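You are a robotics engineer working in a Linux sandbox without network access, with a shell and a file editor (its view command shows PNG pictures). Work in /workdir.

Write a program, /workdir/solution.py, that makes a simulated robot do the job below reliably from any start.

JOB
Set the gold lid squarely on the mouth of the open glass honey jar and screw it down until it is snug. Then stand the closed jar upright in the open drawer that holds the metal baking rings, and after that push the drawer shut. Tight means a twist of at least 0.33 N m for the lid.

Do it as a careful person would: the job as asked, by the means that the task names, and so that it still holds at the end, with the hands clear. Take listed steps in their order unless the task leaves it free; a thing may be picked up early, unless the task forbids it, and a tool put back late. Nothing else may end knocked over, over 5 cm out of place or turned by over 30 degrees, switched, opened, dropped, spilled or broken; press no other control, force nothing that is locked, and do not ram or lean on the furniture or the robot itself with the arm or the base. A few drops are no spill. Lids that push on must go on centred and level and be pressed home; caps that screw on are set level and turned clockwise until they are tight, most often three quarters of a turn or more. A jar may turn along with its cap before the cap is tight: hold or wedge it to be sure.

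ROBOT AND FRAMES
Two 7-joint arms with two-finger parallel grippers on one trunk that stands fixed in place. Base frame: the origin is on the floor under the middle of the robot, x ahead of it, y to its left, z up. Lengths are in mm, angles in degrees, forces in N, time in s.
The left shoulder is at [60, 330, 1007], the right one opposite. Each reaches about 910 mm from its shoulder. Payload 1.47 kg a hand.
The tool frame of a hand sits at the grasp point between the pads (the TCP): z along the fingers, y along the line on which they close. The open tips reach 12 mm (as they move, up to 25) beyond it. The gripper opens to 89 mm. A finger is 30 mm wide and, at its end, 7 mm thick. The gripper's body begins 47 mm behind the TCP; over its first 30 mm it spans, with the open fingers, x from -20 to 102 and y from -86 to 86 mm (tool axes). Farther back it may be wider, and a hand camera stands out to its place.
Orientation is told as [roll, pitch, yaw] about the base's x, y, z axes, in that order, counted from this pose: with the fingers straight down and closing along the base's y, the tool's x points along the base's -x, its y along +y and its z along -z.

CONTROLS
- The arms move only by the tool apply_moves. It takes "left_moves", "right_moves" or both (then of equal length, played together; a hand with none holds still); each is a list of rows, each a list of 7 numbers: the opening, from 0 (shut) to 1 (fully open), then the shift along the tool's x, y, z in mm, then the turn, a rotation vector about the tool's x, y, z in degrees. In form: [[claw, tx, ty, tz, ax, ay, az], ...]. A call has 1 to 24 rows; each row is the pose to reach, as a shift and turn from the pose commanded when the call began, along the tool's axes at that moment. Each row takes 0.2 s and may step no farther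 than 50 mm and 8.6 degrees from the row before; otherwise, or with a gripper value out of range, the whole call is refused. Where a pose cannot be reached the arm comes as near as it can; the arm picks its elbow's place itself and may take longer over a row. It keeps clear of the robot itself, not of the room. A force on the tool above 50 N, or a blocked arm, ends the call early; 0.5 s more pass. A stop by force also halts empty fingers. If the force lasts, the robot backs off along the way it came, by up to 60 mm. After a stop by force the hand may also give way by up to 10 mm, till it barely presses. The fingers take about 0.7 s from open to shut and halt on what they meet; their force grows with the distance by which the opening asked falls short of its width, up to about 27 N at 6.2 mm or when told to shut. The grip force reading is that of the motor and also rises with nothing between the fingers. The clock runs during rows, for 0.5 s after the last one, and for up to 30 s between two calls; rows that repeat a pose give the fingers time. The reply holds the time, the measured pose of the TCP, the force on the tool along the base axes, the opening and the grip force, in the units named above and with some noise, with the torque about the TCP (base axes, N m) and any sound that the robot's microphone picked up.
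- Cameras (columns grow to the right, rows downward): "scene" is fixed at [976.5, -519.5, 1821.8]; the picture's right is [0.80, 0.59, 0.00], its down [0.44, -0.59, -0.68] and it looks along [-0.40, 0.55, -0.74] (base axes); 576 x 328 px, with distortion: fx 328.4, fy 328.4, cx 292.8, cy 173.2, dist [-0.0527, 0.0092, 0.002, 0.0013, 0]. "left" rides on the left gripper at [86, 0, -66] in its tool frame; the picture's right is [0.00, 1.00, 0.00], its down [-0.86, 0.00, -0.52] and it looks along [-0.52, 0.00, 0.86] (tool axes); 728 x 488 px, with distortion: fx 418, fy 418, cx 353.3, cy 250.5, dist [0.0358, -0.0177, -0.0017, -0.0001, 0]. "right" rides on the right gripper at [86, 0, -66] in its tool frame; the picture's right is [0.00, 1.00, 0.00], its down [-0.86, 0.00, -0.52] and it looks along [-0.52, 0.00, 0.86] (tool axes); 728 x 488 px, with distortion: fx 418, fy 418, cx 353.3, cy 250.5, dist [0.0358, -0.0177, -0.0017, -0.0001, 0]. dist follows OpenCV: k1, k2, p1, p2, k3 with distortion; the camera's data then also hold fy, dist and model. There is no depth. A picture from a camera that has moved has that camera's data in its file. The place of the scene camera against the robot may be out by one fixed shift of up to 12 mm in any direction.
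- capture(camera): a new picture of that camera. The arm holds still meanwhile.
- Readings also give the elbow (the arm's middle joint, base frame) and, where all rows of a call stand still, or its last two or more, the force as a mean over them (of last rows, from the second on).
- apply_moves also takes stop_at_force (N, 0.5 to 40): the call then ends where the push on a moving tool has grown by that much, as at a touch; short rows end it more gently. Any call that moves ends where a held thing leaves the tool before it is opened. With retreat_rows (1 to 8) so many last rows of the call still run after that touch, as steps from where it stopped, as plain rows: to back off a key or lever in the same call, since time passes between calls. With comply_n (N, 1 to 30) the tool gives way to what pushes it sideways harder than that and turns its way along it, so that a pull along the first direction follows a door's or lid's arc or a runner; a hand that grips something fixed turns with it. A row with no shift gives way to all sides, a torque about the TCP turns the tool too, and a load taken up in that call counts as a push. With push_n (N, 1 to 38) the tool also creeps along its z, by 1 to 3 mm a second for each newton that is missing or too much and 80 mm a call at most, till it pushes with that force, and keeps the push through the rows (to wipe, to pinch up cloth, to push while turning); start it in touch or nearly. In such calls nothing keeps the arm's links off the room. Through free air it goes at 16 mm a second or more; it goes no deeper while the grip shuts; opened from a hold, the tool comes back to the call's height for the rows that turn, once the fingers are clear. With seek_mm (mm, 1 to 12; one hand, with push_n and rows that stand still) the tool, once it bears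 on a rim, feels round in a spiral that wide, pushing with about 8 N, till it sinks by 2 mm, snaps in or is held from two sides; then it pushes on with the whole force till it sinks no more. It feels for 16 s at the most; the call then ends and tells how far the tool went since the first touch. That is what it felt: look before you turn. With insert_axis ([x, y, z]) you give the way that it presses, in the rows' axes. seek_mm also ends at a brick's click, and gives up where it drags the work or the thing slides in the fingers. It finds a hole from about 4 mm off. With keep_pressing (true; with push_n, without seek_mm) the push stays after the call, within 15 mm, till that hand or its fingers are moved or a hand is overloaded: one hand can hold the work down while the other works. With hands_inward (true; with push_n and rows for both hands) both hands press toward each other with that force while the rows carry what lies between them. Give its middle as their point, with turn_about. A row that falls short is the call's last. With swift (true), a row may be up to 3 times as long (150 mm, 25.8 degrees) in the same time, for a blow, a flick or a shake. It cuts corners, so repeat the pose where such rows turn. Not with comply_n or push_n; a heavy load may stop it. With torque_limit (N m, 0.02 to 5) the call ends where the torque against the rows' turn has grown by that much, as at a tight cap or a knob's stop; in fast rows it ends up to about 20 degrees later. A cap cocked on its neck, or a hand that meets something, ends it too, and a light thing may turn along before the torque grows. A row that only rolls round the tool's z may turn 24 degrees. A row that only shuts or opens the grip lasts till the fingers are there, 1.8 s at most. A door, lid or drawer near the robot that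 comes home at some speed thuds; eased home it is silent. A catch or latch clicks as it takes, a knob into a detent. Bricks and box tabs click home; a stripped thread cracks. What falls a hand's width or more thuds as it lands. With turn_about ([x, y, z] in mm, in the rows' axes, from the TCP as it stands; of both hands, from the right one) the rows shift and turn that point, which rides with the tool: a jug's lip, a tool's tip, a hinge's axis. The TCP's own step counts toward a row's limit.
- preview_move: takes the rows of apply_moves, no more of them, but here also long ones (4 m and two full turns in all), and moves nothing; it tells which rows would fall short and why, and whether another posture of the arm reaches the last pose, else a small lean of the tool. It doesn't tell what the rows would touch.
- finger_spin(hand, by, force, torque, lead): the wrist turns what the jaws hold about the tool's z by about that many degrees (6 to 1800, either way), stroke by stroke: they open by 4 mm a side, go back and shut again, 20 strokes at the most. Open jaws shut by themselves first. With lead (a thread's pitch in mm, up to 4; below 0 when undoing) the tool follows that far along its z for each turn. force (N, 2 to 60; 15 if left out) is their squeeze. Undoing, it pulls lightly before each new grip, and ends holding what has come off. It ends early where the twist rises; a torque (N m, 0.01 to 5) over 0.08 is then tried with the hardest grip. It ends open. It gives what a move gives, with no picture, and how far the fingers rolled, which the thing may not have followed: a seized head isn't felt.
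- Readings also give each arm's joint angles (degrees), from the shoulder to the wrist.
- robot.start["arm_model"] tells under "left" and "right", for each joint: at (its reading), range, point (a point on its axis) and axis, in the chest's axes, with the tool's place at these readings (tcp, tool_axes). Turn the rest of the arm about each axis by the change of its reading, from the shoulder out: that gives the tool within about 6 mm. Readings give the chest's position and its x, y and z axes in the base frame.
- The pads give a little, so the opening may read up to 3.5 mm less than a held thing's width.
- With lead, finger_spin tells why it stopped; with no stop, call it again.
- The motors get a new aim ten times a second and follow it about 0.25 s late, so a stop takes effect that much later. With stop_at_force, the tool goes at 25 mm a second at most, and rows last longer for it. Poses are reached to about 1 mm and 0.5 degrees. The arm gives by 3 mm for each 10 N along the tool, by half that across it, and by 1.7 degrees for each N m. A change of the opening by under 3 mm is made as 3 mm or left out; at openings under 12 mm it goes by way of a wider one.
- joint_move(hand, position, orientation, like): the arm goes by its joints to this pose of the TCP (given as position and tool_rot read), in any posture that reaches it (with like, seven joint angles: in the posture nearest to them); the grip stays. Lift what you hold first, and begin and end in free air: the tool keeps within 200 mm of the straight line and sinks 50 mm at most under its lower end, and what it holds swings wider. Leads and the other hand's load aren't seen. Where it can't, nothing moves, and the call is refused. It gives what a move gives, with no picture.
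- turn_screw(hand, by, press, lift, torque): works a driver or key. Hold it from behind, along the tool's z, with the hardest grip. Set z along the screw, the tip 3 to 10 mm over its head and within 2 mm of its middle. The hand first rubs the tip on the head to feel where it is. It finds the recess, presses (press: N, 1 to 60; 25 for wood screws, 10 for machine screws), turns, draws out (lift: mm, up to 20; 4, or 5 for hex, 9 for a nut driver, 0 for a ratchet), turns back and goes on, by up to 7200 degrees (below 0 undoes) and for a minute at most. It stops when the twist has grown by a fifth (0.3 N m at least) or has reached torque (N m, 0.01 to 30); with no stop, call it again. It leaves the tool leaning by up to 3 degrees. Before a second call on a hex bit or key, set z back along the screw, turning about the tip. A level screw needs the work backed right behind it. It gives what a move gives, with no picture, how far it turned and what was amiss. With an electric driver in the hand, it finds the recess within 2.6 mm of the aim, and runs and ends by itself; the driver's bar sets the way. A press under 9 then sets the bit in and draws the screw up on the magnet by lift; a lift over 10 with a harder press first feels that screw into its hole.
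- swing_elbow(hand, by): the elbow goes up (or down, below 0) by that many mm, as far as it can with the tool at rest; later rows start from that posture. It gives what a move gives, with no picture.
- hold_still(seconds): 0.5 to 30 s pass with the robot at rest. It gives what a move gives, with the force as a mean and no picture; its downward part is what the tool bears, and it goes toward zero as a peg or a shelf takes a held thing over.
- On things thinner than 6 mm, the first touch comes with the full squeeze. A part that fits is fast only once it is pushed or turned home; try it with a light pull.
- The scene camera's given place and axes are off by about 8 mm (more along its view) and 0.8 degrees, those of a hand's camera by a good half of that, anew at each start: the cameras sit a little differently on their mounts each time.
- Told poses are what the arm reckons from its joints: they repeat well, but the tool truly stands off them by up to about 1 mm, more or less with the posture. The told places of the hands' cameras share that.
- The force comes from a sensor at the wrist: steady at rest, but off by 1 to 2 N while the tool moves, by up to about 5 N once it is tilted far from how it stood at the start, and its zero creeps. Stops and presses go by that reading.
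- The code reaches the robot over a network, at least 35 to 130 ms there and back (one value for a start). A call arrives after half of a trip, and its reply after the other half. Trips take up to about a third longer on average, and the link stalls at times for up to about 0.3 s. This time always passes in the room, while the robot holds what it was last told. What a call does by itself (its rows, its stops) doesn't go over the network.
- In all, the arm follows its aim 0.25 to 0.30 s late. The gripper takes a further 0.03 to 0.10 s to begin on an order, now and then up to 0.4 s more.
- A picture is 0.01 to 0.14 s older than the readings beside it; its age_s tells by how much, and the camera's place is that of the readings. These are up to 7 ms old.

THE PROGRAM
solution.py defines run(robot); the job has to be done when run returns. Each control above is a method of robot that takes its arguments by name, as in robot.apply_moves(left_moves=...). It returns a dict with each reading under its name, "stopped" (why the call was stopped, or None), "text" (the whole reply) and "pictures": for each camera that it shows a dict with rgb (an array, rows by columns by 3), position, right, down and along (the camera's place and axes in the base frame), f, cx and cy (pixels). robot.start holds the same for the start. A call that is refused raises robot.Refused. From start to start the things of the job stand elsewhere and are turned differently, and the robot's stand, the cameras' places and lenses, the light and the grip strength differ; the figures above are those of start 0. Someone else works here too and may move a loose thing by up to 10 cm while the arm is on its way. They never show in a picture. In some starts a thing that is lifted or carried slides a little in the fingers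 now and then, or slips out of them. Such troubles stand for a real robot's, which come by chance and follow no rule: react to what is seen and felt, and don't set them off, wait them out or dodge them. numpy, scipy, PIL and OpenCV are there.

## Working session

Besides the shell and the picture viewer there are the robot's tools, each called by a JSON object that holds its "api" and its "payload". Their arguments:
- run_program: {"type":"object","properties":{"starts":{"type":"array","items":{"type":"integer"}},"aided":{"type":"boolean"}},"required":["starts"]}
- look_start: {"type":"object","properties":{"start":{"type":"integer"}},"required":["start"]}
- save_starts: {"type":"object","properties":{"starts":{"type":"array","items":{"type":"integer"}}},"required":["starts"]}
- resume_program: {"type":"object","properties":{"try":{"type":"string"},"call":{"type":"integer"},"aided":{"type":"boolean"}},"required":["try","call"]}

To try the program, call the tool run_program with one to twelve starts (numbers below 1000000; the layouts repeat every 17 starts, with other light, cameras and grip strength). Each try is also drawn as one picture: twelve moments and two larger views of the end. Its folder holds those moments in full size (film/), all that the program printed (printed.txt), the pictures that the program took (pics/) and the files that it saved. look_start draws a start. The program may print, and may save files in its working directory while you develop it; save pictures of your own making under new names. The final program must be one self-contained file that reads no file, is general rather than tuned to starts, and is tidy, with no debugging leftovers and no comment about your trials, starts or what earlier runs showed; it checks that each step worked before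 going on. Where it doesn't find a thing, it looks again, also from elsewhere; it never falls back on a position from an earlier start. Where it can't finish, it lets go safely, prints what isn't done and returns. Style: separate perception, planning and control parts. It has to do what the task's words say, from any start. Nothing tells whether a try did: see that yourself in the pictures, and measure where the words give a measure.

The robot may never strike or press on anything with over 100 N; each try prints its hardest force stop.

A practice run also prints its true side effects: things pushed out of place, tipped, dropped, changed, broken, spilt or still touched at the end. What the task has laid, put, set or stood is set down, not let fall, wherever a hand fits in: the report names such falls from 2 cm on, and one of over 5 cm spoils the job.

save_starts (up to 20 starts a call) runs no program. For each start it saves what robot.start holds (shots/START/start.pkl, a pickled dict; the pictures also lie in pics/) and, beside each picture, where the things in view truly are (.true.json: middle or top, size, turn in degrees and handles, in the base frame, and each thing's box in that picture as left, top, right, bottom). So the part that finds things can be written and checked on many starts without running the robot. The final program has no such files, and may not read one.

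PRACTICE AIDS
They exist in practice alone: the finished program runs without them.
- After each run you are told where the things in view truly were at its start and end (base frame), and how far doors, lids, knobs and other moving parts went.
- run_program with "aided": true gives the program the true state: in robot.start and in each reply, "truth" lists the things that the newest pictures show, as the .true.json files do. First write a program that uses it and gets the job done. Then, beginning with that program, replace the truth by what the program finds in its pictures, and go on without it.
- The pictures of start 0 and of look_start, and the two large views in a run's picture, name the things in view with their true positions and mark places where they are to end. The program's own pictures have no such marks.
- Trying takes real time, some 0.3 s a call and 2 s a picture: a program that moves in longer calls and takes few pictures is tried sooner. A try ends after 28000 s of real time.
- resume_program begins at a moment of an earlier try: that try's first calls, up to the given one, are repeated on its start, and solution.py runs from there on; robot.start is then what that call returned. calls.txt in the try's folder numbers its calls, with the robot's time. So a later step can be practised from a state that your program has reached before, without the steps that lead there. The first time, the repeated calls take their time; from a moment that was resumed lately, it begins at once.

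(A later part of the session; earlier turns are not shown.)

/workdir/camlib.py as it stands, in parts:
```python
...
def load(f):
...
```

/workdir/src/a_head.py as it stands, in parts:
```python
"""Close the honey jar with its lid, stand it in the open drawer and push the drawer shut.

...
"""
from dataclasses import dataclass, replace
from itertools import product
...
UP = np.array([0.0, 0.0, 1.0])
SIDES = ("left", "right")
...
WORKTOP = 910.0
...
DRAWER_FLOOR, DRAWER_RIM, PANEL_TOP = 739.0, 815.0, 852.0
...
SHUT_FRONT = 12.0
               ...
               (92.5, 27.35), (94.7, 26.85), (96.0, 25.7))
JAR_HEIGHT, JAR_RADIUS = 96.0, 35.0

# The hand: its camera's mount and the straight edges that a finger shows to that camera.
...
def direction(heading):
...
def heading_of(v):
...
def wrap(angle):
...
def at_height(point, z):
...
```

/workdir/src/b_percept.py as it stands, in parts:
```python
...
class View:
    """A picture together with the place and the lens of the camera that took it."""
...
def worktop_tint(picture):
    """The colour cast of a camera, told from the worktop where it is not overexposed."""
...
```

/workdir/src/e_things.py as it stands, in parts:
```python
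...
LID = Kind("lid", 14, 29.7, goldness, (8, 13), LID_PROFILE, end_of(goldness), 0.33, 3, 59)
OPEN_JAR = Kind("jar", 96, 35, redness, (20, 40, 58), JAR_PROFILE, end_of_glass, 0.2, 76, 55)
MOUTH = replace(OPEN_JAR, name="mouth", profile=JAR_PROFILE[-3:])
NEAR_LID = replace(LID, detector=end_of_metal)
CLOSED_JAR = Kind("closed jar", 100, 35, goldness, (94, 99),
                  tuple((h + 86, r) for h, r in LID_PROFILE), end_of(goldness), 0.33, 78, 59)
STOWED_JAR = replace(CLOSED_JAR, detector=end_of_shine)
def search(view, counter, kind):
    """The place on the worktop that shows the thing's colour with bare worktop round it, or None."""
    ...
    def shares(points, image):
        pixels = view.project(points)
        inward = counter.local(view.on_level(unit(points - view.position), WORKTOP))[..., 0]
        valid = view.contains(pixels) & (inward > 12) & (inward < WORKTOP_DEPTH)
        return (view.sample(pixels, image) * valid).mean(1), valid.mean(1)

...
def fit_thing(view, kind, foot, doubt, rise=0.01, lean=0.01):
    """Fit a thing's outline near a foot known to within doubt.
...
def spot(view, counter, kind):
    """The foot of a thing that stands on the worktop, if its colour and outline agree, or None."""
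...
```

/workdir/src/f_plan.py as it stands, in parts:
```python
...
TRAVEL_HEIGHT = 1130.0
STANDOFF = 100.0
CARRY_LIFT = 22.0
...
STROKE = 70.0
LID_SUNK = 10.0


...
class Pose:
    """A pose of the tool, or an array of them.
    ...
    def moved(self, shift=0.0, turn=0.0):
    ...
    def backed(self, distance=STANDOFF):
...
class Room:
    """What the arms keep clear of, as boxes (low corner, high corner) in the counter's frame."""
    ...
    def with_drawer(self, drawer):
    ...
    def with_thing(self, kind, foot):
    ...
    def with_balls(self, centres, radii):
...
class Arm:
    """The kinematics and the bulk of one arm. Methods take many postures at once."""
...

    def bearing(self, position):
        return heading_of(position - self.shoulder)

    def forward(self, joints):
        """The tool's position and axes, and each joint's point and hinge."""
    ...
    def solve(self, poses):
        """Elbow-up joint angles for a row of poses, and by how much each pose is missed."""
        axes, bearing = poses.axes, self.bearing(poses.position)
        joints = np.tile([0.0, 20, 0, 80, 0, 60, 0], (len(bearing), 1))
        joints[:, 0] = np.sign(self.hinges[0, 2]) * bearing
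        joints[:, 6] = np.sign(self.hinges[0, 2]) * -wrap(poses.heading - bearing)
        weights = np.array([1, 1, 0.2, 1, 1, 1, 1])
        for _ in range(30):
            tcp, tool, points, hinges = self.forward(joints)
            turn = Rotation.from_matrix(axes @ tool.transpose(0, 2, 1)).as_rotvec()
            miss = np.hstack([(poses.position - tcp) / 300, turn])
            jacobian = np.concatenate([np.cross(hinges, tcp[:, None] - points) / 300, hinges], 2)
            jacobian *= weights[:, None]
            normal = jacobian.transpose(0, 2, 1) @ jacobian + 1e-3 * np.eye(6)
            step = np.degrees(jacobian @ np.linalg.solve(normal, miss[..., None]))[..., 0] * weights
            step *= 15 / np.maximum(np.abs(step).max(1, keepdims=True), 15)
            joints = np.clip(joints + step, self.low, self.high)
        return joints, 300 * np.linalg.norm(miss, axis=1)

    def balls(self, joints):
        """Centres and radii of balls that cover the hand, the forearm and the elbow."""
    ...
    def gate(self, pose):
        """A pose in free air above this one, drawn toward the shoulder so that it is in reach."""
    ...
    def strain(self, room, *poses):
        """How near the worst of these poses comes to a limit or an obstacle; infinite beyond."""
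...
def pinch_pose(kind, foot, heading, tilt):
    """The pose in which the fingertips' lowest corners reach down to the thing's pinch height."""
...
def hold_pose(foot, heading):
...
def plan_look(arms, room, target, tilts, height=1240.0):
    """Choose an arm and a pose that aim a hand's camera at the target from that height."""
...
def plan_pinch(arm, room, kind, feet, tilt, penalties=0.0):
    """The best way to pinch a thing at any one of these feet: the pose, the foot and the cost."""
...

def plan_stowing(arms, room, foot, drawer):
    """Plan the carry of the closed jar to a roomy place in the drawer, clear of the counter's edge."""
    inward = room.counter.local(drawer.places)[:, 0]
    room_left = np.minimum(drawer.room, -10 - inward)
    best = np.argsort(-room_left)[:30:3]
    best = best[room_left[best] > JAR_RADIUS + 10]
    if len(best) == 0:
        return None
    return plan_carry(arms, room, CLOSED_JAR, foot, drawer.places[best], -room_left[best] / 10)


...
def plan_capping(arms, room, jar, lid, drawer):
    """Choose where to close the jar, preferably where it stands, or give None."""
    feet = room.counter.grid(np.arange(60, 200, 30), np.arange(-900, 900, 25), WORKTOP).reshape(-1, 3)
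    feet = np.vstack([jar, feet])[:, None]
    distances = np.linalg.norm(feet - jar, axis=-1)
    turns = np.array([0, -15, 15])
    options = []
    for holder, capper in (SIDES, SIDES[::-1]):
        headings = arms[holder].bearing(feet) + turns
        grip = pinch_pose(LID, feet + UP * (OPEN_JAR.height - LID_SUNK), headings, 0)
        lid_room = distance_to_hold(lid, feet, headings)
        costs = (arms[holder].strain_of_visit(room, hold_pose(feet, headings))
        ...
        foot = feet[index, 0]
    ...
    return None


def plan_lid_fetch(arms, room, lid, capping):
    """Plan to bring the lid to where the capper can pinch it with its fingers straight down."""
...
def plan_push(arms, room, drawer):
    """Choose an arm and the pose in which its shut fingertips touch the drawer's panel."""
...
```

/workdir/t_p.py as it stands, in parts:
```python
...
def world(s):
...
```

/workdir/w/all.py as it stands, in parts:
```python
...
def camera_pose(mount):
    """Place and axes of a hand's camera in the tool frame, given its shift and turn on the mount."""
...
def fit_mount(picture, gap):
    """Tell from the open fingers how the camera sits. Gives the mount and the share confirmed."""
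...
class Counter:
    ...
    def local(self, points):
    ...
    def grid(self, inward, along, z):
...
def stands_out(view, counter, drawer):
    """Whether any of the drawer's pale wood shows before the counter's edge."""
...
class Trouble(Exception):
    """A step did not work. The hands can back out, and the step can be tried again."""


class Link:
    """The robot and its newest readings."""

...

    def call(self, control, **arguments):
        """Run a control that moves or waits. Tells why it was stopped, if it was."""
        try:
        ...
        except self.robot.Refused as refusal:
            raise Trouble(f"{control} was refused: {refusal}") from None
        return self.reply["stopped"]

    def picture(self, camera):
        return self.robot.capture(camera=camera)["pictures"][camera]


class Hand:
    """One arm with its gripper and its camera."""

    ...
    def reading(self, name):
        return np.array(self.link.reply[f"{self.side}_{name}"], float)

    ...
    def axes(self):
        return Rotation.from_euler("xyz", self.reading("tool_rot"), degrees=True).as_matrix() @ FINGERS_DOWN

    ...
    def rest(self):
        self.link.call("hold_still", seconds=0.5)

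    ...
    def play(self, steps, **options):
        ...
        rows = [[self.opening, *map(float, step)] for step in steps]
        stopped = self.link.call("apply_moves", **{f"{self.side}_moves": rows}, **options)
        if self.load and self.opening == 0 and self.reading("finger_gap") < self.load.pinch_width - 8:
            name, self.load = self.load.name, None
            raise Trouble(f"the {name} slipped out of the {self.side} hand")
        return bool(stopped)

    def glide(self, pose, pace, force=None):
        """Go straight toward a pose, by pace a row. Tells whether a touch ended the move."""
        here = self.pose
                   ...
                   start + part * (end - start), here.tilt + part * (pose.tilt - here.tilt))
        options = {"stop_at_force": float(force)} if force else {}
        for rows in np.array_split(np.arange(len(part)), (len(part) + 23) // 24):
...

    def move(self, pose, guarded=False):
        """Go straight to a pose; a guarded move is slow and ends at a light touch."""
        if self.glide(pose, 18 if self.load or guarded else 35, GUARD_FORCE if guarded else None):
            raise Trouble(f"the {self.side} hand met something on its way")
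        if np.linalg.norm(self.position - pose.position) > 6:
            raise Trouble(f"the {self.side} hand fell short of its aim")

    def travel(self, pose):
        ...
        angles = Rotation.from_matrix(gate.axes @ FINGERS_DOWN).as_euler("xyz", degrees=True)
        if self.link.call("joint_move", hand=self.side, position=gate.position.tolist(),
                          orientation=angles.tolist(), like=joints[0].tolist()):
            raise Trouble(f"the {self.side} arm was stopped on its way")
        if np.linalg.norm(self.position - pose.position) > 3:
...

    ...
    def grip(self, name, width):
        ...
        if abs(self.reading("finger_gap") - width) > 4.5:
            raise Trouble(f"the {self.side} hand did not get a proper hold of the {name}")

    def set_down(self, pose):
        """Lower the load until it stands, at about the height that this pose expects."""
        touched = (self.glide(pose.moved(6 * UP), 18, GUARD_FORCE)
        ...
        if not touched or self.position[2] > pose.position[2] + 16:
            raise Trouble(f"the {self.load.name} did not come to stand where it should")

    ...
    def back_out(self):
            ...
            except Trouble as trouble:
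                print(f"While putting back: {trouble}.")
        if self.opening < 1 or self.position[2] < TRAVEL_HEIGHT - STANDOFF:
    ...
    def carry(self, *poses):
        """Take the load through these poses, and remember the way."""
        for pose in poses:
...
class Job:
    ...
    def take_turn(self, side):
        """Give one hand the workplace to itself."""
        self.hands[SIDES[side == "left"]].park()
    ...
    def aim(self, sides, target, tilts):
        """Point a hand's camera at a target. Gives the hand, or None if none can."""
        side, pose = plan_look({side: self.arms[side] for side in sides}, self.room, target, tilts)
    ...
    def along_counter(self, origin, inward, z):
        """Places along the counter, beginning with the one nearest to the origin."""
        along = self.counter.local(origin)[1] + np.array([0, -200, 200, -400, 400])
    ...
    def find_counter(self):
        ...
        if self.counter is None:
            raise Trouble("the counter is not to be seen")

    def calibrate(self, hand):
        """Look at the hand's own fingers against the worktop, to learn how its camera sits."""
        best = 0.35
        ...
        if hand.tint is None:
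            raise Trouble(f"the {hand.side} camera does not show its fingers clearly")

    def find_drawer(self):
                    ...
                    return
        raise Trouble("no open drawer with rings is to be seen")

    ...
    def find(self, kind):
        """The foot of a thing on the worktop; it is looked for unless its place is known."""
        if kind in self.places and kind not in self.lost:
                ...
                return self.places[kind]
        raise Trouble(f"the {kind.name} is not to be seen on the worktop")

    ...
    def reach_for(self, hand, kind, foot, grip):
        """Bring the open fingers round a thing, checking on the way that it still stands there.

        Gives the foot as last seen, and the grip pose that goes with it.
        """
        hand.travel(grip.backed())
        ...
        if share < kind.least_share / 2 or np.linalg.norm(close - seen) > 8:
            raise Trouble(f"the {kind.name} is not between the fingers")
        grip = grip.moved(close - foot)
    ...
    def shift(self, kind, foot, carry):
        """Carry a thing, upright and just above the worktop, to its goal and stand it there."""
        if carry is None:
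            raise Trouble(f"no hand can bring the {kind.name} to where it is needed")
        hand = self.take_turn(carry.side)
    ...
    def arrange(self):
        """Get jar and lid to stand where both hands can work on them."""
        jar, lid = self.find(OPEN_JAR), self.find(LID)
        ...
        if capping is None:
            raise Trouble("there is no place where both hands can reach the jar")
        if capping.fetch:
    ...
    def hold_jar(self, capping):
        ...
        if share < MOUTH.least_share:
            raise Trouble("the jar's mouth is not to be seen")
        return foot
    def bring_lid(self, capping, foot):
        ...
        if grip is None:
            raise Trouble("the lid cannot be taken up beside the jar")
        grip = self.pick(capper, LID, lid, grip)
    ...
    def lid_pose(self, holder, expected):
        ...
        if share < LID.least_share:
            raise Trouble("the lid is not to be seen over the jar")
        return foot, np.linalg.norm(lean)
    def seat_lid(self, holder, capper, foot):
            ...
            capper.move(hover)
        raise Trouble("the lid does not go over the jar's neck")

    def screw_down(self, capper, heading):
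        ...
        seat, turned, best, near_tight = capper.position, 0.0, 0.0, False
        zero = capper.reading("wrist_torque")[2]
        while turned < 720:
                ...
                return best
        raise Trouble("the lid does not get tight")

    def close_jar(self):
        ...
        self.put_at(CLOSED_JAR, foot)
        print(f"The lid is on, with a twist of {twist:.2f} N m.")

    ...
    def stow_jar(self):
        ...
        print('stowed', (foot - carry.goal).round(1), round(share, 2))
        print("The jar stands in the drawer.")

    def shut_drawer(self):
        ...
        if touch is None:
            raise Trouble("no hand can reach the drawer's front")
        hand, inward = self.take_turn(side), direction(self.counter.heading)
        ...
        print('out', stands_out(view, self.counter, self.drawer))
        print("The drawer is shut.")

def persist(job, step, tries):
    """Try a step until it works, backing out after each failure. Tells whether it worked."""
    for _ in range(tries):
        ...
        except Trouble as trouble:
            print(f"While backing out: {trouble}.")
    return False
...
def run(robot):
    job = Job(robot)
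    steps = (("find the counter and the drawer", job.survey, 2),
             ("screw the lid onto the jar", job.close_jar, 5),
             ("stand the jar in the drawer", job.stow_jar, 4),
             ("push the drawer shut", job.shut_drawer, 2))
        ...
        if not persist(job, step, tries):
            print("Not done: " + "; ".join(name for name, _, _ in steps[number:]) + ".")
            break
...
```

```bash
cd /workdir && cp -r src w/src_009 && cat > src/g_control.py <<'E'


# ------------------------------------------------------------------------------------------------
# Control
# ------------------------------------------------------------------------------------------------

FINGERS_DOWN = np.diag([-1.0, 1.0, -1.0])
GUARD_FORCE = 7.0
SNUG_TWIST, LEAST_TWIST = 0.44, 0.38
GREATEST_LEAN = 3.5


class Trouble(Exception):
    """A step did not work. The hands can back out, and the step can be tried again."""


class Refusal(Trouble):
    """The robot refused a call, and nothing moved."""


class Link:
    """The robot and its newest readings."""

    def __init__(self, robot):
        self.robot, self.reply = robot, robot.start

    def call(self, control, **arguments):
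        """Run a control that moves or waits. Tells why it was stopped, if it was."""
        try:
            self.reply = getattr(self.robot, control)(**arguments)
        except self.robot.Refused as refusal:
            raise Refusal(f"{control} was refused: {refusal}") from None
        return self.reply["stopped"]

    def picture(self, camera):
        return self.robot.capture(camera=camera)["pictures"][camera]


class Hand:
    """One arm with its gripper and its camera."""

    def __init__(self, link, side):
        self.link, self.side = link, side
        self.arm = Arm(link.robot.start, side)
        self.opening = 1.0
        self.mount, self.tint = np.zeros(6), None
        self.load, self.way_back = None, []

    def reading(self, name):
        return np.array(self.link.reply[f"{self.side}_{name}"], float)

    @property
    def position(self):
        return self.reading("position")

    @property
    def axes(self):
        turn = Rotation.from_euler("xyz", self.reading("tool_rot"), degrees=True)
        return turn.as_matrix() @ FINGERS_DOWN

    @property
    def pose(self):
        x, y, z = self.axes.T
        return Pose(self.position, heading_of(y) + 90, np.degrees(np.arctan2(x[2], -z[2])))

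    def view_of(self, picture):
        place, axes = camera_pose(self.mount)
        return View(picture, self.position + self.axes @ place, self.axes @ axes, self.tint)

    def look(self):
        return self.view_of(self.link.picture(self.side))

    def play(self, steps, **options):
        """Run rows of shifts and turns. Tells whether they were ended early."""
        rows = [[self.opening, *map(float, step)] for step in steps]
        stopped = self.link.call("apply_moves", **{f"{self.side}_moves": rows}, **options)
        if self.load and self.reading("finger_gap") < self.load.pinch_width - 8:
            name, self.load = self.load.name, None
            raise Trouble(f"the {name} slipped out of the {self.side} hand")
        return bool(stopped)

    def glide(self, pose, pace, force=None):
        """Go straight toward a pose, by pace a row. Tells whether a touch ended the move."""
        here = self.pose
        start, end = self.arm.unwound(here), self.arm.unwound(pose)
        shift, turn = pose.position - here.position, np.hypot(end - start, pose.tilt - here.tilt)
        count = int(max(np.linalg.norm(shift) / pace, turn / 6)) + 1
        part = np.minimum(np.arange(1, count + 2) / count, 1)
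        way = Pose(here.position + part[:, None] * shift, start + part * (end - start),
                   here.tilt + part * (pose.tilt - here.tilt))
        options = {"stop_at_force": float(force)} if force else {}
        for rows in np.array_split(np.arange(len(part)), (len(part) + 23) // 24):
            shifts = (way[rows].position - self.position) @ self.axes
            turns = Rotation.from_matrix(self.axes.T @ way[rows].axes).as_rotvec(degrees=True)
            if self.play(np.hstack([shifts, turns]), **options):
                return True
        return False

    def move(self, pose, guarded=False):
        """Go straight to a pose; a guarded move is slow and ends at a light touch."""
        if self.glide(pose, 18 if self.load or guarded else 35, GUARD_FORCE if guarded else None):
            raise Trouble(f"the {self.side} hand met something on its way")
        if np.linalg.norm(self.position - pose.position) > 6:
            raise Trouble(f"the {self.side} hand fell short of its aim")

    def swing(self, pose):
        """Go by the joints to a pose in free air, in the elbow-up posture."""
        joints, _ = self.arm.solve(pose[None])
        angles = Rotation.from_matrix(pose.axes @ FINGERS_DOWN).as_euler("xyz", degrees=True)
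        if self.link.call("joint_move", hand=self.side, position=pose.position.tolist(),
                          orientation=angles.tolist(), like=joints[0].tolist()):
            raise Trouble(f"the {self.side} arm was stopped on its way")

    def go_above(self, pose):
        """Take the empty hand by way of free air to the gate above a pose."""
        if self.position[2] < TRAVEL_HEIGHT - 10:
            self.glide(self.arm.gate(self.pose), 35)
        for lift in (0, 10, 20, 30):
            with suppress(Refusal):
                return self.swing(self.arm.gate(pose).moved(lift * UP))
        raise Refusal(f"the {self.side} arm finds no way to where it is needed")

    def travel(self, pose):
        self.go_above(pose)
        if np.linalg.norm(self.position - pose.position) > 3:
            self.move(pose)

    def park(self):
        if np.linalg.norm(self.position - self.arm.parked.position) > 10:
            self.travel(self.arm.parked)

    def set_opening(self, opening):
        self.opening = opening
        self.play(np.zeros((1, 6)))

    def grip(self, name, width):
        self.set_opening(0.0)
        if abs(self.reading("finger_gap") - width) > 4.5:
            raise Trouble(f"the {self.side} hand did not get a proper hold of the {name}")

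    def carry(self, *poses, guarded=False):
        """Take the load through these poses, and remember the way."""
        for pose in poses:
            self.move(pose, guarded)
            self.way_back.append(pose)

    def set_down(self, pose):
        """Lower the load until it stands, at about the height that this pose expects."""
        touched = (self.glide(pose.moved(6 * UP), 18, GUARD_FORCE)
                   or self.glide(pose.moved(-8 * UP), 1.2, 3.5))
        if not touched or self.position[2] > pose.position[2] + 16:
            raise Trouble(f"the {self.load.name} did not come to stand where it should")

    def let_go(self, distance=STANDOFF):
        self.load = None
        self.set_opening(1.0)
        self.glide(self.pose.backed(distance), 25)

    def put_back(self):
        """Retrace the way and stand the load where it was taken up."""
        for pose in reversed(self.way_back[1:]):
            self.move(pose, guarded=True)
        self.set_down(self.way_back[0])

    def back_out(self):
        """Put a load back, let go and draw back."""
        if self.load:
            with reported("While putting back"):
                self.put_back()
        if self.opening < 1 or self.position[2] < TRAVEL_HEIGHT - STANDOFF:
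            self.let_go()


@contextmanager
def reported(occasion):
    """Print a trouble instead of passing it on."""
    try:
        yield
    except Trouble as trouble:
        print(f"{occasion}: {trouble}.")


class Scout:
    """Points the hands' cameras at the kitchen, and keeps what they have seen."""

    def __init__(self, link, hands):
        self.link, self.hands = link, hands
        self.arms = {side: hand.arm for side, hand in hands.items()}
        self.counter = self.drawer = None
        self.kinds = (OPEN_JAR, LID)
        self.feet, self.unsure = {}, set()

    @property
    def room(self):
        return Room(self.counter).with_drawer(self.drawer) if self.drawer else Room(self.counter)

    def take_turn(self, side):
        """Give one hand the workplace to itself."""
        self.hands[SIDES[side == "left"]].park()
        return self.hands[side]

    def aim(self, sides, target, tilts):
        """Point a hand's camera at a target. Gives the hand, or None if none can."""
        side, pose = plan_look({side: self.arms[side] for side in sides}, self.room, target, tilts)
        if pose is not None:
            with suppress(Refusal):
                self.take_turn(side).travel(pose)
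                return self.hands[side]
        return None

    def along_counter(self, origin, inward, z):
        """Places along the counter, beginning with the one nearest to the origin."""
        along = self.counter.local(origin)[1] + np.array([0, -200, 200, -400, 400])
        return self.counter.grid([inward], along, z)[0]

    def find_counter(self):
        self.counter = find_counter(map(View, self.link.robot.start["pictures"].values()))
        for side, heading in product(SIDES, (0.0, 45.0, -45.0)):
            if self.counter is None:
                hand = self.take_turn(side)
                hand.travel(replace(hand.arm.parked, heading=heading, tilt=45.0))
                self.counter = find_counter([hand.look()])
        if self.counter is None:
            raise Trouble("the counter is not to be seen")

    def calibrate(self, hand):
        """Look at the hand's own fingers against the worktop, to learn how its camera sits."""
        best = 0.35
        for target in self.along_counter(hand.arm.shoulder, 260, WORKTOP):
            if best < 0.65 and self.aim([hand.side], target, (50, 60, 70)):
                picture = self.link.picture(hand.side)
                mount, share = fit_mount(picture, hand.reading("finger_gap"))
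                if share > best:
                    best, hand.mount, hand.tint = share, mount, worktop_tint(picture)
                    self.note_things(hand.view_of(picture))
        if hand.tint is None:
            raise Trouble(f"the {hand.side} camera does not show its fingers clearly")

    def looks_at_drawer(self):
        """Views down along the counter's front, first of the drawer as it was last seen."""
        targets = [self.drawer.places[self.drawer.room.argmax()]] if self.drawer else []
        for side in ("right", "left"):
            targets.extend(self.along_counter(self.arms[side].shoulder, -95, DRAWER_RIM))
        for target in targets:
            hand = self.aim(SIDES, at_height(target, DRAWER_RIM), (30, 38))
            if hand:
                yield hand.look()

    def find_drawer(self):
        """Find the open drawer, and with it the counter's edge more exactly. Gives the view."""
        for view in self.looks_at_drawer():
            counter = find_counter([view])
            if counter and abs(counter.heading - self.counter.heading) < 4:
                drawer = find_drawer(view, counter)
                if drawer:
                    self.counter, self.drawer = counter, drawer
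                    return view
        raise Trouble("no open drawer with rings is to be seen")

    def survey(self):
        self.find_counter()
        for hand in self.hands.values():
            self.calibrate(hand)
        self.find_drawer()

    def note(self, kind, foot):
        self.feet[kind] = at_height(foot, WORKTOP)
        self.unsure.discard(kind)

    def note_things(self, view):
        for kind in self.kinds:
            foot = spot(view, self.counter, kind)
            if foot is not None:
                self.note(kind, foot)

    def knows(self, kind):
        return kind in self.feet and kind not in self.unsure

    def places_to_look(self, kind):
        if kind in self.feet:
            yield SIDES, self.feet[kind]
        hint = search(View(self.link.picture("scene")), self.counter, kind)
        if hint is not None:
            yield SIDES, hint
        for place, side in product(self.along_counter(np.array([600, 0, 0]), 180, WORKTOP), SIDES):
            yield [side], place

    def find(self, kind):
        """The foot of a thing on the worktop; it is looked for unless its place is known."""
        places = self.places_to_look(kind)
        while not self.knows(kind):
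            sides, place = next(places, (None, None))
            if place is None:
                raise Trouble(f"the {kind.name} is not to be seen on the worktop")
            hand = self.aim(sides, place, (40, 50, 60, 70))
            if hand:
                self.note_things(hand.look())
        return self.feet[kind]

    def look_again(self, hand, kind, foot):
        """Check that a thing has not been moved from this foot. Tells whether it was seen."""
        self.unsure.add(kind)
        self.note_things(hand.look())
        if np.linalg.norm(self.feet[kind] - foot) > 20:
            raise Trouble(f"the {kind.name} has been moved")
        return self.knows(kind)


class Closer:
    """Sets the lid on the jar that the holder grips, and screws it down."""

    def __init__(self, holder, capper, heading, foot):
        self.holder, self.capper, self.heading = holder, capper, heading
        self.foot, _, share = fit_thing(holder.look(), MOUTH, foot, 4, rise=0.5)
        if share < MOUTH.least_share:
            raise Trouble("the jar's mouth is not to be seen")
        self.axis, self.turned = self.foot, 0.0

    def pinch(self, height, swing=0.0):
        """The capper's pose with the lid at this height over the jar's foot."""
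        lid = at_height(self.axis, self.foot[2] + height)
        return pinch_pose(LID, lid, self.heading + swing, 0)

    def see_lid(self, height):
        """How far the lid is from this height over the jar's foot, and how far it leans."""
        view, expected = self.holder.look(), self.foot + height * UP
        fits = [fit_thing(view, NEAR_LID, expected + rise * UP, 6, rise=3, lean=4)
                for rise in (0, -6, 6)]
        foot, lean, share = max(fits, key=lambda fit: fit[2])
        if share < NEAR_LID.least_share:
            raise Trouble("the lid is not to be seen over the jar")
        return foot - expected, np.linalg.norm(lean)

    def check_lid(self, height):
        offset, lean = self.see_lid(height)
        if lean > GREATEST_LEAN or abs(offset[2]) > 1.8:
            raise Trouble("the lid does not sit squarely on the jar")

    def bring(self):
        """Lift the lid and bring it in from the side, past the holder's camera, over the mouth."""
        aside, above = direction(self.heading + 90), self.pinch(LID_ARRIVING)
        aside *= np.sign((self.capper.position - self.foot) @ aside)
        self.capper.carry(self.capper.pose.backed(), above.moved(110 * aside))
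        self.capper.carry(above, guarded=True)

    def centre(self, nudge):
        """Bring the lid by sight to hover over the mouth. Gives the capper's pose for that."""
        for _ in range(5):
            offset, lean = self.see_lid(LID_HOVERING)
            hover = Pose(self.capper.position - offset + nudge, self.heading, 0.0)
            if lean > GREATEST_LEAN or np.linalg.norm((hover.position - self.foot)[:2]) > 4.5:
                raise Trouble("the lid has shifted in the fingers")
            if np.linalg.norm((offset - nudge) / [0.6, 0.6, 4]) < 1:
                break
            self.capper.move(hover)
        return hover

    def seat(self):
        """Lower the lid over the neck until it rests on the thread; try anew where it catches."""
        for nudge in (0, 0, 0.7, -0.7):
            hover = self.centre(nudge * direction(self.heading))
            seated = hover.moved((LID_SEATED - LID_HOVERING) * UP)
            self.capper.glide(seated.moved(-5 * UP), 1.5, 3)
            if self.capper.position[2] < seated.position[2] + 2.5:
                self.axis = self.capper.position
                self.check_lid(LID_SEATED)
                self.capper.load = None
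                return
            self.capper.move(hover)
        raise Trouble("the lid does not go over the jar's neck")

    def regrip(self, swing):
        """Take a new grip on the lid. Gives the wrist's torque reading with nothing held."""
        self.capper.set_opening(0.8)
        self.capper.move(self.pinch(max(LID_SEATED - self.turned / 360 * PITCH, LID_TIGHT), swing))
        idle = self.capper.reading("wrist_torque")[2]
        self.capper.grip(LID.name, LID.pinch_width)
        return idle

    def turn(self, angles, **options):
        """Roll the capper clockwise through these angles. Tells whether a twist ended that."""
        before = self.capper.pose.heading
        stopped = self.capper.play([[0, 0, 0, 0, 0, angle] for angle in angles], **options)
        self.turned += wrap(before - self.capper.pose.heading)
        return stopped

    def screw_down(self):
        """Turn the lid in strokes, and in small steps once it bites. Gives the twist reached."""
        idle, twists, bites = self.capper.reading("wrist_torque")[2], [], False
        while self.turned < 720 and len(twists) < 16 and max(twists, default=0) < SNUG_TWIST:
            stroke = wrap(self.capper.pose.heading - self.heading) + STROKE / 2
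            if stroke < 6:
                idle = self.regrip(STROKE / 2)
            elif not bites:
                angles = np.linspace(0, stroke, int(stroke / 5) + 2)[1:]
                bites = self.turn(angles, push_n=4, torque_limit=0.12)
            else:
                self.turn([3, 3])
                twists.append(self.capper.reading("wrist_torque")[2] - idle)
                bites = max(twists[-3:]) > 0.1
                if twists[-1] > 0.25 and self.turned < 120:
                    raise Trouble("the lid binds before it is down")
        if max(twists, default=0) < LEAST_TWIST:
            raise Trouble("the lid does not get tight")
        self.capper.let_go(45)
        self.check_lid(LID_TIGHT)
        return max(twists)

    def take_off(self):
        """Take a lid that lies or sits wrongly on the jar into the capper's fingers again."""
        self.capper.let_go(45)
        offset, _ = self.see_lid(LID_SEATED)
        if self.turned == 0:
            self.capper.travel(self.pinch(LID_ARRIVING + 40).moved(offset))
            self.capper.move(self.pinch(LID_SEATED).moved(offset), guarded=True)
            self.capper.grip(LID.name, LID.pinch_width)
        while self.turned != 0 and self.turned > -STROKE / 2:
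            self.regrip(-STROKE / 2)
            if self.turn(np.linspace(0, -STROKE, 15)[1:]):
                raise Trouble("the lid does not come undone")
        self.capper.load = LID
        self.capper.move(self.pinch(LID_ARRIVING), guarded=True)
E
cat > src/h_job.py <<'E'


# ------------------------------------------------------------------------------------------------
# The job
# ------------------------------------------------------------------------------------------------

class Job:
    """The steps of the job. Each raises Trouble where one of its checks fails."""

    def __init__(self, robot):
        self.link = Link(robot)
        self.hands = {side: Hand(self.link, side) for side in SIDES}
        self.scout = Scout(self.link, self.hands)
        self.place_in_drawer = None

    def reach_for(self, hand, kind, foot, grip):
        """Bring the open fingers round a thing, checking on the way that it still stands there.

        Gives the foot as last seen, and the grip pose that goes with it.
        """
        hand.go_above(grip.backed())
        self.scout.look_again(hand, kind, foot)
        hand.move(grip.backed())
        if not self.scout.look_again(hand, kind, foot):
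            raise Trouble(f"the {kind.name} is no longer to be seen where it was")
        seen = self.scout.feet[kind]
        self.scout.unsure.add(kind)
        if np.linalg.norm(seen - foot) > 4:
            hand.move(grip.moved(seen - foot).backed())
        hand.move(grip.moved(seen - foot), guarded=True)
        close, _, share = fit_thing(hand.look(), kind, seen, 5)
        if share < kind.least_share / 2 or np.linalg.norm(close - seen) > 8:
            raise Trouble(f"the {kind.name} is not between the fingers")
        grip = grip.moved(close - foot)
        hand.move(grip)
        return close, grip

    def pick(self, hand, kind, foot, grip):
        _, grip = self.reach_for(hand, kind, foot, grip)
        hand.grip(kind.name, kind.pinch_width)
        hand.load, hand.way_back = kind, [grip]

    def shift(self, kind, foot, carry):
        """Carry a thing, upright and just above the worktop, to its goal and stand it there."""
        if carry is None:
            raise Trouble(f"no hand can bring the {kind.name} to where it is needed")
        hand = self.scout.take_turn(carry.side)
        self.pick(hand, kind, foot, carry.pick)
        hand.carry(*plan_route(hand.arm, self.scout.room, hand.way_back[0], carry.place))
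        hand.set_down(carry.place)
        hand.let_go()
        return hand

    def arrange(self):
        """Get jar and lid to stand where both hands can work on them."""
        scout = self.scout
        jar, lid = scout.find(OPEN_JAR), scout.find(LID)
        capping = plan_capping(scout.arms, scout.room, jar, lid, scout.drawer)
        if capping is None:
            scout.unsure.update(scout.kinds)
            raise Trouble("there is no place where both hands can reach the jar")
        if capping.fetch:
            self.shift(OPEN_JAR, jar, capping.fetch)
            scout.note(OPEN_JAR, capping.foot)
        room = scout.room.with_thing(OPEN_JAR, capping.foot)
        if plan_pinch(scout.arms[capping.capper], room, LID, lid, 0)[0] is None:
            fetch = plan_lid_fetch(scout.arms, room, lid, capping)
            self.shift(LID, lid, fetch)
            scout.note(LID, fetch.goal)
        return capping

    def hold_jar(self, capping):
        """Grip the jar from the side, so that it cannot turn along with its lid."""
        holder = self.scout.take_turn(capping.holder)
        grip = hold_pose(capping.foot, capping.heading)
        foot, _ = self.reach_for(holder, OPEN_JAR, capping.foot, grip)
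        holder.grip(OPEN_JAR.name, 2 * OPEN_JAR.radius)
        self.link.call("hold_still", seconds=0.5)
        return Closer(holder, self.hands[capping.capper], capping.heading, foot)

    def pick_lid(self, closer):
        holder, lid = closer.holder, self.scout.feet[LID]
        centres, radii = holder.arm.balls(holder.reading("joint angles")[None])
        room = self.scout.room.with_thing(OPEN_JAR, closer.foot).with_balls(centres[0], radii)
        grip, _, _ = plan_pinch(closer.capper.arm, room, LID, lid, 0)
        if grip is None:
            raise Trouble("the lid cannot be taken up beside the jar")
        self.pick(closer.capper, LID, lid, grip)

    def close_jar(self):
        closer = self.hold_jar(self.arrange())
        self.pick_lid(closer)
        try:
            closer.bring()
            closer.seat()
            twist = closer.screw_down()
        except Trouble:
            if closer.capper.load is None:
                with reported("While taking the lid off again"):
                    closer.take_off()
            raise
        closer.holder.let_go()
        self.scout.kinds = (CLOSED_JAR,)
        self.scout.note(CLOSED_JAR, closer.foot)
        print(f"The lid is on, with a twist of {twist:.2f} N m.")

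    def stow_jar(self):
        scout, view = self.scout, self.scout.find_drawer()
        if self.place_in_drawer is None or not stands_at(view, self.place_in_drawer):
            jar = scout.find(CLOSED_JAR)
            carry = plan_stowing(scout.arms, scout.room, jar, scout.drawer)
            self.place_in_drawer = carry and carry.goal
            if not stands_at(self.shift(CLOSED_JAR, jar, carry).look(), carry.goal):
                raise Trouble("the jar is not to be seen standing in the drawer")
        print("The jar stands in the drawer.")

    def push_home(self, hand, touch):
        """Push with the shut fingertips, the last part slowly. Tells whether the drawer stopped
        where it is shut."""
        inward = direction(self.scout.counter.heading)
        home = touch.moved((SHUT_FRONT - self.scout.drawer.front) * inward)
        hand.glide(touch.moved(10 * inward), 2, 38)
        hand.glide(home.moved(-45 * inward), 10, 38)
        for force in (20, 38):
            stopped = hand.glide(home.moved(20 * inward), 1.5, force)
            is_home = stopped and abs((hand.position - home.position) @ inward) < 9
            if is_home:
                break
        hand.glide(hand.pose.moved(-40 * inward), 20)
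        return is_home

    def shut_drawer(self):
        scout = self.scout
        side, touch = plan_push(scout.arms, Room(scout.counter), scout.drawer)
        if touch is None:
            raise Trouble("no hand can reach the drawer's front")
        hand, before = scout.take_turn(side), touch.moved(-25 * direction(scout.counter.heading))
        hand.travel(before.backed())
        hand.set_opening(0.0)
        hand.move(before, guarded=True)
        if not self.push_home(hand, touch):
            raise Trouble("the drawer did not come home")
        hand.let_go()
        view = next(scout.looks_at_drawer(), None)
        if view is None or stands_out(view, scout.counter, scout.drawer):
            raise Trouble("the drawer is not to be seen shut")
        print("The drawer is shut.")

    def back_out(self):
        """Free the hands, the upright one first: it works above the other."""
        for hand in sorted(self.hands.values(), key=lambda hand: hand.pose.tilt):
            with reported("While backing out"):
                hand.back_out()

    def persist(self, step, tries):
        """Try a step until it works, backing out after each failure. Tells whether it worked."""
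        for _ in range(tries):
            with reported("Trouble"):
                step()
                return True
            self.back_out()
        return False


def run(robot):
    job = Job(robot)
    steps = (("find the counter and the drawer", job.scout.survey, 2),
             ("screw the lid onto the jar", job.close_jar, 7),
             ("stand the jar in the drawer", job.stow_jar, 6),
             ("push the drawer shut", job.shut_drawer, 2))
    for number, (_, step, tries) in enumerate(steps):
        if not job.persist(step, tries):
            print("Not done: " + "; ".join(name for name, _, _ in steps[number:]) + ".")
            break
    for hand in job.hands.values():
        job.persist(hand.park, 2)
E
python3 - <<'E'
def sub(f,a,b):
    s=open(f).read(); assert s.count(a)==1,(f,a,s.count(a)); open(f,'w').write(s.replace(a,b))
sub('src/a_head.py','from dataclasses','from contextlib import contextmanager, suppress\nfrom dataclasses')
sub('src/a_head.py','JAR_HEIGHT, JAR_RADIUS = 96.0, 35.0\n','''JAR_RADIUS = 35.0

# Heights of the lid's lower edge over the jar's foot, and the rise of its thread in one turn.
LID_ARRIVING, LID_HOVERING, LID_SEATED, LID_TIGHT = 108.0, 102.0, 88.8, 86.0
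PITCH = 4.0
''')
sub('src/e_things.py','0.2, 76, 55)','0.2, 79, 54)')
sub('src/e_things.py','tuple((h + 86, r)','tuple((h + LID_TIGHT, r)')
open('src/e_things.py','a').write('''

def stands_at(view, foot):
    """Whether the closed jar stands upright at about this place in the drawer."""
    for doubt in (6, 20):
        seen, _, share = fit_thing(view, STOWED_JAR, foot, doubt, rise=1)
        if share > STOWED_JAR.least_share and np.all(np.abs(seen - foot) < [30, 30, 18]):
            return True
    return False
''')
P='src/f_plan.py'
sub(P,'LID_SUNK = 10.0\n','')
sub(P,'feet + UP * (OPEN_JAR.height - LID_SUNK)','feet + UP * LID_TIGHT')
sub(P,'''
    def bearing(self, position):
        return heading_of(position - self.shoulder)
''','''        outward = np.copysign(30, self.shoulder[1])
        self.parked = Pose(at_height(self.shoulder + 380 * direction(outward), 1200), outward, 0.0)

    def bearing(self, position):
        return heading_of(position - self.shoulder)

    def unwound(self, pose):
        """The pose's heading, counted so that the wrist does not wind round to reach it."""
        bearing = self.bearing(pose.position)
        return bearing + wrap(pose.heading - bearing)
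''')
sub(P,'''def plan_stowing(''','''def plan_route(arm, room, pick, place):
    """The poses of a carry, from the lift to above the goal.

    A goal before the counter is approached along the worktop, not over the bare floor.
    """
    lifted = pick.moved(CARRY_LIFT * UP)
    above = replace(place, position=at_height(place.position, lifted.position[2]))
    start, end = room.counter.local(lifted.position), room.counter.local(above.position)
    if end[0] < 0 and abs(start[1] - end[1]) > 100:
        leaving = [JAR_RADIUS + 10, end[1] + np.copysign(60, start[1] - end[1]), end[2]]
        part = abs(leaving[1] - start[1]) / abs(end[1] - start[1])
        corner = Pose(room.counter.world(leaving),
                      pick.heading + part * wrap(place.heading - pick.heading), pick.tilt)
        if np.isfinite(arm.strain(room, corner[None])[0]):
            return lifted, corner, above
    return lifted, above


def plan_stowing(''')
E
cat > devrun.py <<'E'
"""dev wrapper: logs everything to files in the run folder"""
import sys,pickle,traceback,time,builtins
def main(robot,entry=None,patch=None):
    import dev, numpy as np
    np.set_printoptions(suppress=True,linewidth=200)
    log=open('log.txt','w'); out=[]
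    def P(*a):
        s=' '.join(map(str,a)); log.write('## '+s+'\n'); log.flush()
        if s[:1].isupper(): out.append(s)
    dev.print=P
    views=[]; n=[0]
    class R:
        start=robot.start; Refused=robot.Refused
        def __getattr__(s,name):
            def f(**kw):
                n[0]+=1
                side=kw.get('hand') or kw.get('camera') or ('left' if 'left_moves' in kw else 'right' if 'right_moves' in kw else None)
                try: r=getattr(robot,name)(**kw)
                except robot.Refused as e: n[0]-=1; log.write(f'{name} REFUSED {e} {kw}\n'); raise
                if name=='capture':
                    tr=[(t['name'],t.get('centre'),t.get('tilt'),t.get('yaw')) for t in r.get('truth',[]) if t['name'] in('lid','honey jar')]
                    log.write(f'{n[0]} capture {side} {tr}\n'); R.truth=r.get('truth')
                else:
                    o={k:v for k,v in kw.items() if not k.endswith('moves') and k not in('hand','position','orientation','like')}
                    extra=[x for x in r['text'].split('\n') if not x.startswith(('left_','right_','chest','clock','left joints','right joints'))]
                    st=''
                    for h in ([side] if side else ['left','right']):
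                        st+=f" {h[0]} p{r[h+'_position']} r{r[h+'_tool_rot']} F{r[h+'_contact_force']} T{r[h+'_wrist_torque'][2]} g{r[h+'_finger_gap']} q{[round(a) for a in r[h+'_joint angles']]}"
                    log.write(f"{n[0]} t{r['clock']} {name[:5]}{st} {o or ''} {extra or ''}\n")
                log.flush(); return r
            return f
    if not hasattr(dev,'_orig'): dev._orig=dict(view_of=dev.Hand.view_of,fit=dev.fit_thing,mount=dev.fit_mount,see=dev.Closer.see_lid,turn=dev.Closer.turn,route=dev.plan_route)
    O=dev._orig
    def lk(self,pic):
        v=O['view_of'](self,pic); views.append(dict(n=n[0],side=self.side,position=v.position,axes=v.axes,tint=self.tint,p=self.position,R=self.axes,mount=self.mount,truth=getattr(R,'truth',None))); return v
    dev.Hand.view_of=lk
    def fit(view,kind,foot,*a,**k):
        r=O['fit'](view,kind,foot,*a,**k)
        if kind is not dev.NEAR_LID: P('fit',kind.name,r[0].round(1),'d%.1f'%np.linalg.norm(r[0]-foot),'%.2f'%r[2])
        else: shares.append(round(float(r[2]),2))
        return r
    shares=[]
    dev.fit_thing=fit
    def mount(*a):
        r=O['mount'](*a); P('mount %.2f'%r[1]); return r
    dev.fit_mount=mount
    def see(self,h):
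        shares.clear()
        try: r=O['see'](self,h)
        except dev.Trouble: P('see',h,shares); raise
        P('see',h,r[0].round(1),'lean %.1f'%r[1],max(shares)); return r
    dev.Closer.see_lid=see
    def turn(self,*a,**k):
        r=O['turn'](self,*a,**k); P('turn %.0f %.2f'%(self.turned,self.capper.reading('wrist_torque')[2])); return r
    dev.Closer.turn=turn
    if patch: patch(dev)
    t=time.time()
    try: (entry or dev.run)(R())
    except Exception: out.append(traceback.format_exc()[-900:]); log.write(traceback.format_exc())
    pickle.dump(views,open('views.pkl','wb'))
    print('\n'.join(out)[-1200:], f'[{n[0]} calls, {time.time()-t:.0f} s]')
E
python3 -c "import dev" && cat >> t_p.py <<'E'
    st=plan_stowing(arms,room,cp.foot,dr); print('  route',[P(p) for p in plan_route(arms[st.side],room,st.pick,st.place)])
E
python3 t_p.py 0 1 2 3 4 5 8 | cut -c1-200
```

```text
== 0 jar [646. 410. 910.] lid [608. 283. 910.] 1.5
  spot [421. 351. 910.] n 60.0 right holds 62 fetch left [ 643.  410. 1013.] h8 t25 -> [ 419.  351. 1013.] h3 t25 c0.3
  stow left [ 420.  351. 1011.] h3 t15 -> [607. -63. 840.] h-6 t15 c-5.7
  lid [608. 283. 933.] h-5 t0 0.6 push right [ 641. -285.  827.] h45 t60
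  route ['[ 420.  351. 1033.] h3 t15', '[ 668.   83. 1033.] h-4 t15', '[ 607.  -63. 1033.] h-6 t15']
== 1 jar [ 560. -130.  910.] lid [679. -80. 910.] 1.5
  spot [ 595. -300.  910.] n 60.0 left holds -50 fetch right [ 557. -131. 1013.] h22 t25 -> [ 592. -300. 1013.] h3 t25 c0.0
  stow right [ 592. -300. 1012.] h3 t25 -> [ 442. -325.  841.] h1 t25 c-5.7
  lid None inf push right [ 302. -555.  835.] h0 t45
  route ['[ 592. -300. 1034.] h3 t25', '[ 442. -325. 1034.] h1 t25']
== 2 jar [509. 298. 910.] lid [537. 424. 910.] 1.5
  spot [616. 227. 910.] n 60.0 right holds 45 fetch left [ 506.  298. 1013.] h-4 t25 -> [ 613.  227. 1013.] h-11 t25 c0.0
  stow left [ 613.  227. 1012.] h-11 t25 -> [542.  85. 841.] h3 t25 c-5.8
  lid [537. 424. 933.] h11 t0 0.6 push right [ 570. -144.  827.] h45 t60
  route ['[ 613.  227. 1034.] h-11 t25', '[ 542.   85. 1034.] h3 t25']
== 3 jar [587. 241. 910.] lid [608. 353. 910.] 1.4
  spot [421. 421. 910.] n 60.0 right holds 64 fetch left [ 584.  241. 1013.] h-10 t25 -> [ 418.  420. 1013.] h14 t25 c0.2
  stow left [ 420.  421. 1011.] h14 t15 -> [607.   7. 840.] h-0 t15 c-5.7
  lid [608. 353. 933.] h2 t0 0.6 push right [ 641. -215.  827.] h45 t60
  route ['[ 420.  421. 1033.] h14 t15', '[ 668.  153. 1033.] h2 t15', '[ 607.    7. 1033.] h-0 t15']
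== 4 jar [737. 238. 910.] lid [608. 283. 910.] 1.5
  spot [421. 351. 910.] n 60.0 right holds 62 fetch left [ 734.  238. 1013.] h-8 t25 -> [ 419.  351. 1013.] h3 t25 c0.3
  stow left [ 420.  351. 1011.] h3 t15 -> [607. -63. 840.] h-6 t15 c-5.7
  lid [608. 283. 933.] h-5 t0 0.6 push right [ 641. -285.  827.] h45 t60
  route ['[ 420.  351. 1033.] h3 t15', '[ 668.   83. 1033.] h-4 t15', '[ 607.  -63. 1033.] h-6 t15']
== 5 jar [735. 380. 910.] lid [679. 283. 910.] 1.4
  spot [492. 351. 910.] n 60.0 right holds 58 fetch left [ 732.  380. 1013.] h4 t25 -> [ 489.  351. 1013.] h3 t25 c0.0
  stow left [ 489.  351. 1012.] h3 t25 -> [684. -56. 841.] h-2 t25 c-5.8
  lid [679. 283. 933.] h-4 t0 1.1 push right [ 642. -214.  827.] h45 t60
  route ['[ 489.  351. 1034.] h3 t25', '[ 738.   84. 1034.] h-1 t25', '[ 684.  -56. 1034.] h-2 t25']
== 8 jar [655. 200. 910.] lid [537. 353. 910.] 1.1
  spot [655. 200. 910.] n 119.0 right holds 42 fetch None
  stow left [ 652.  201. 1012.] h-12 t25 -> [542.  14. 841.] h-3 t25 c-5.9
  lid [537. 353. 933.] h3 t0 0.6 push right [ 570. -215.  827.] h45 t60
  route ['[ 652.  201. 1034.] h-12 t25', '[ 542.   14. 1034.] h-3 t25']
```

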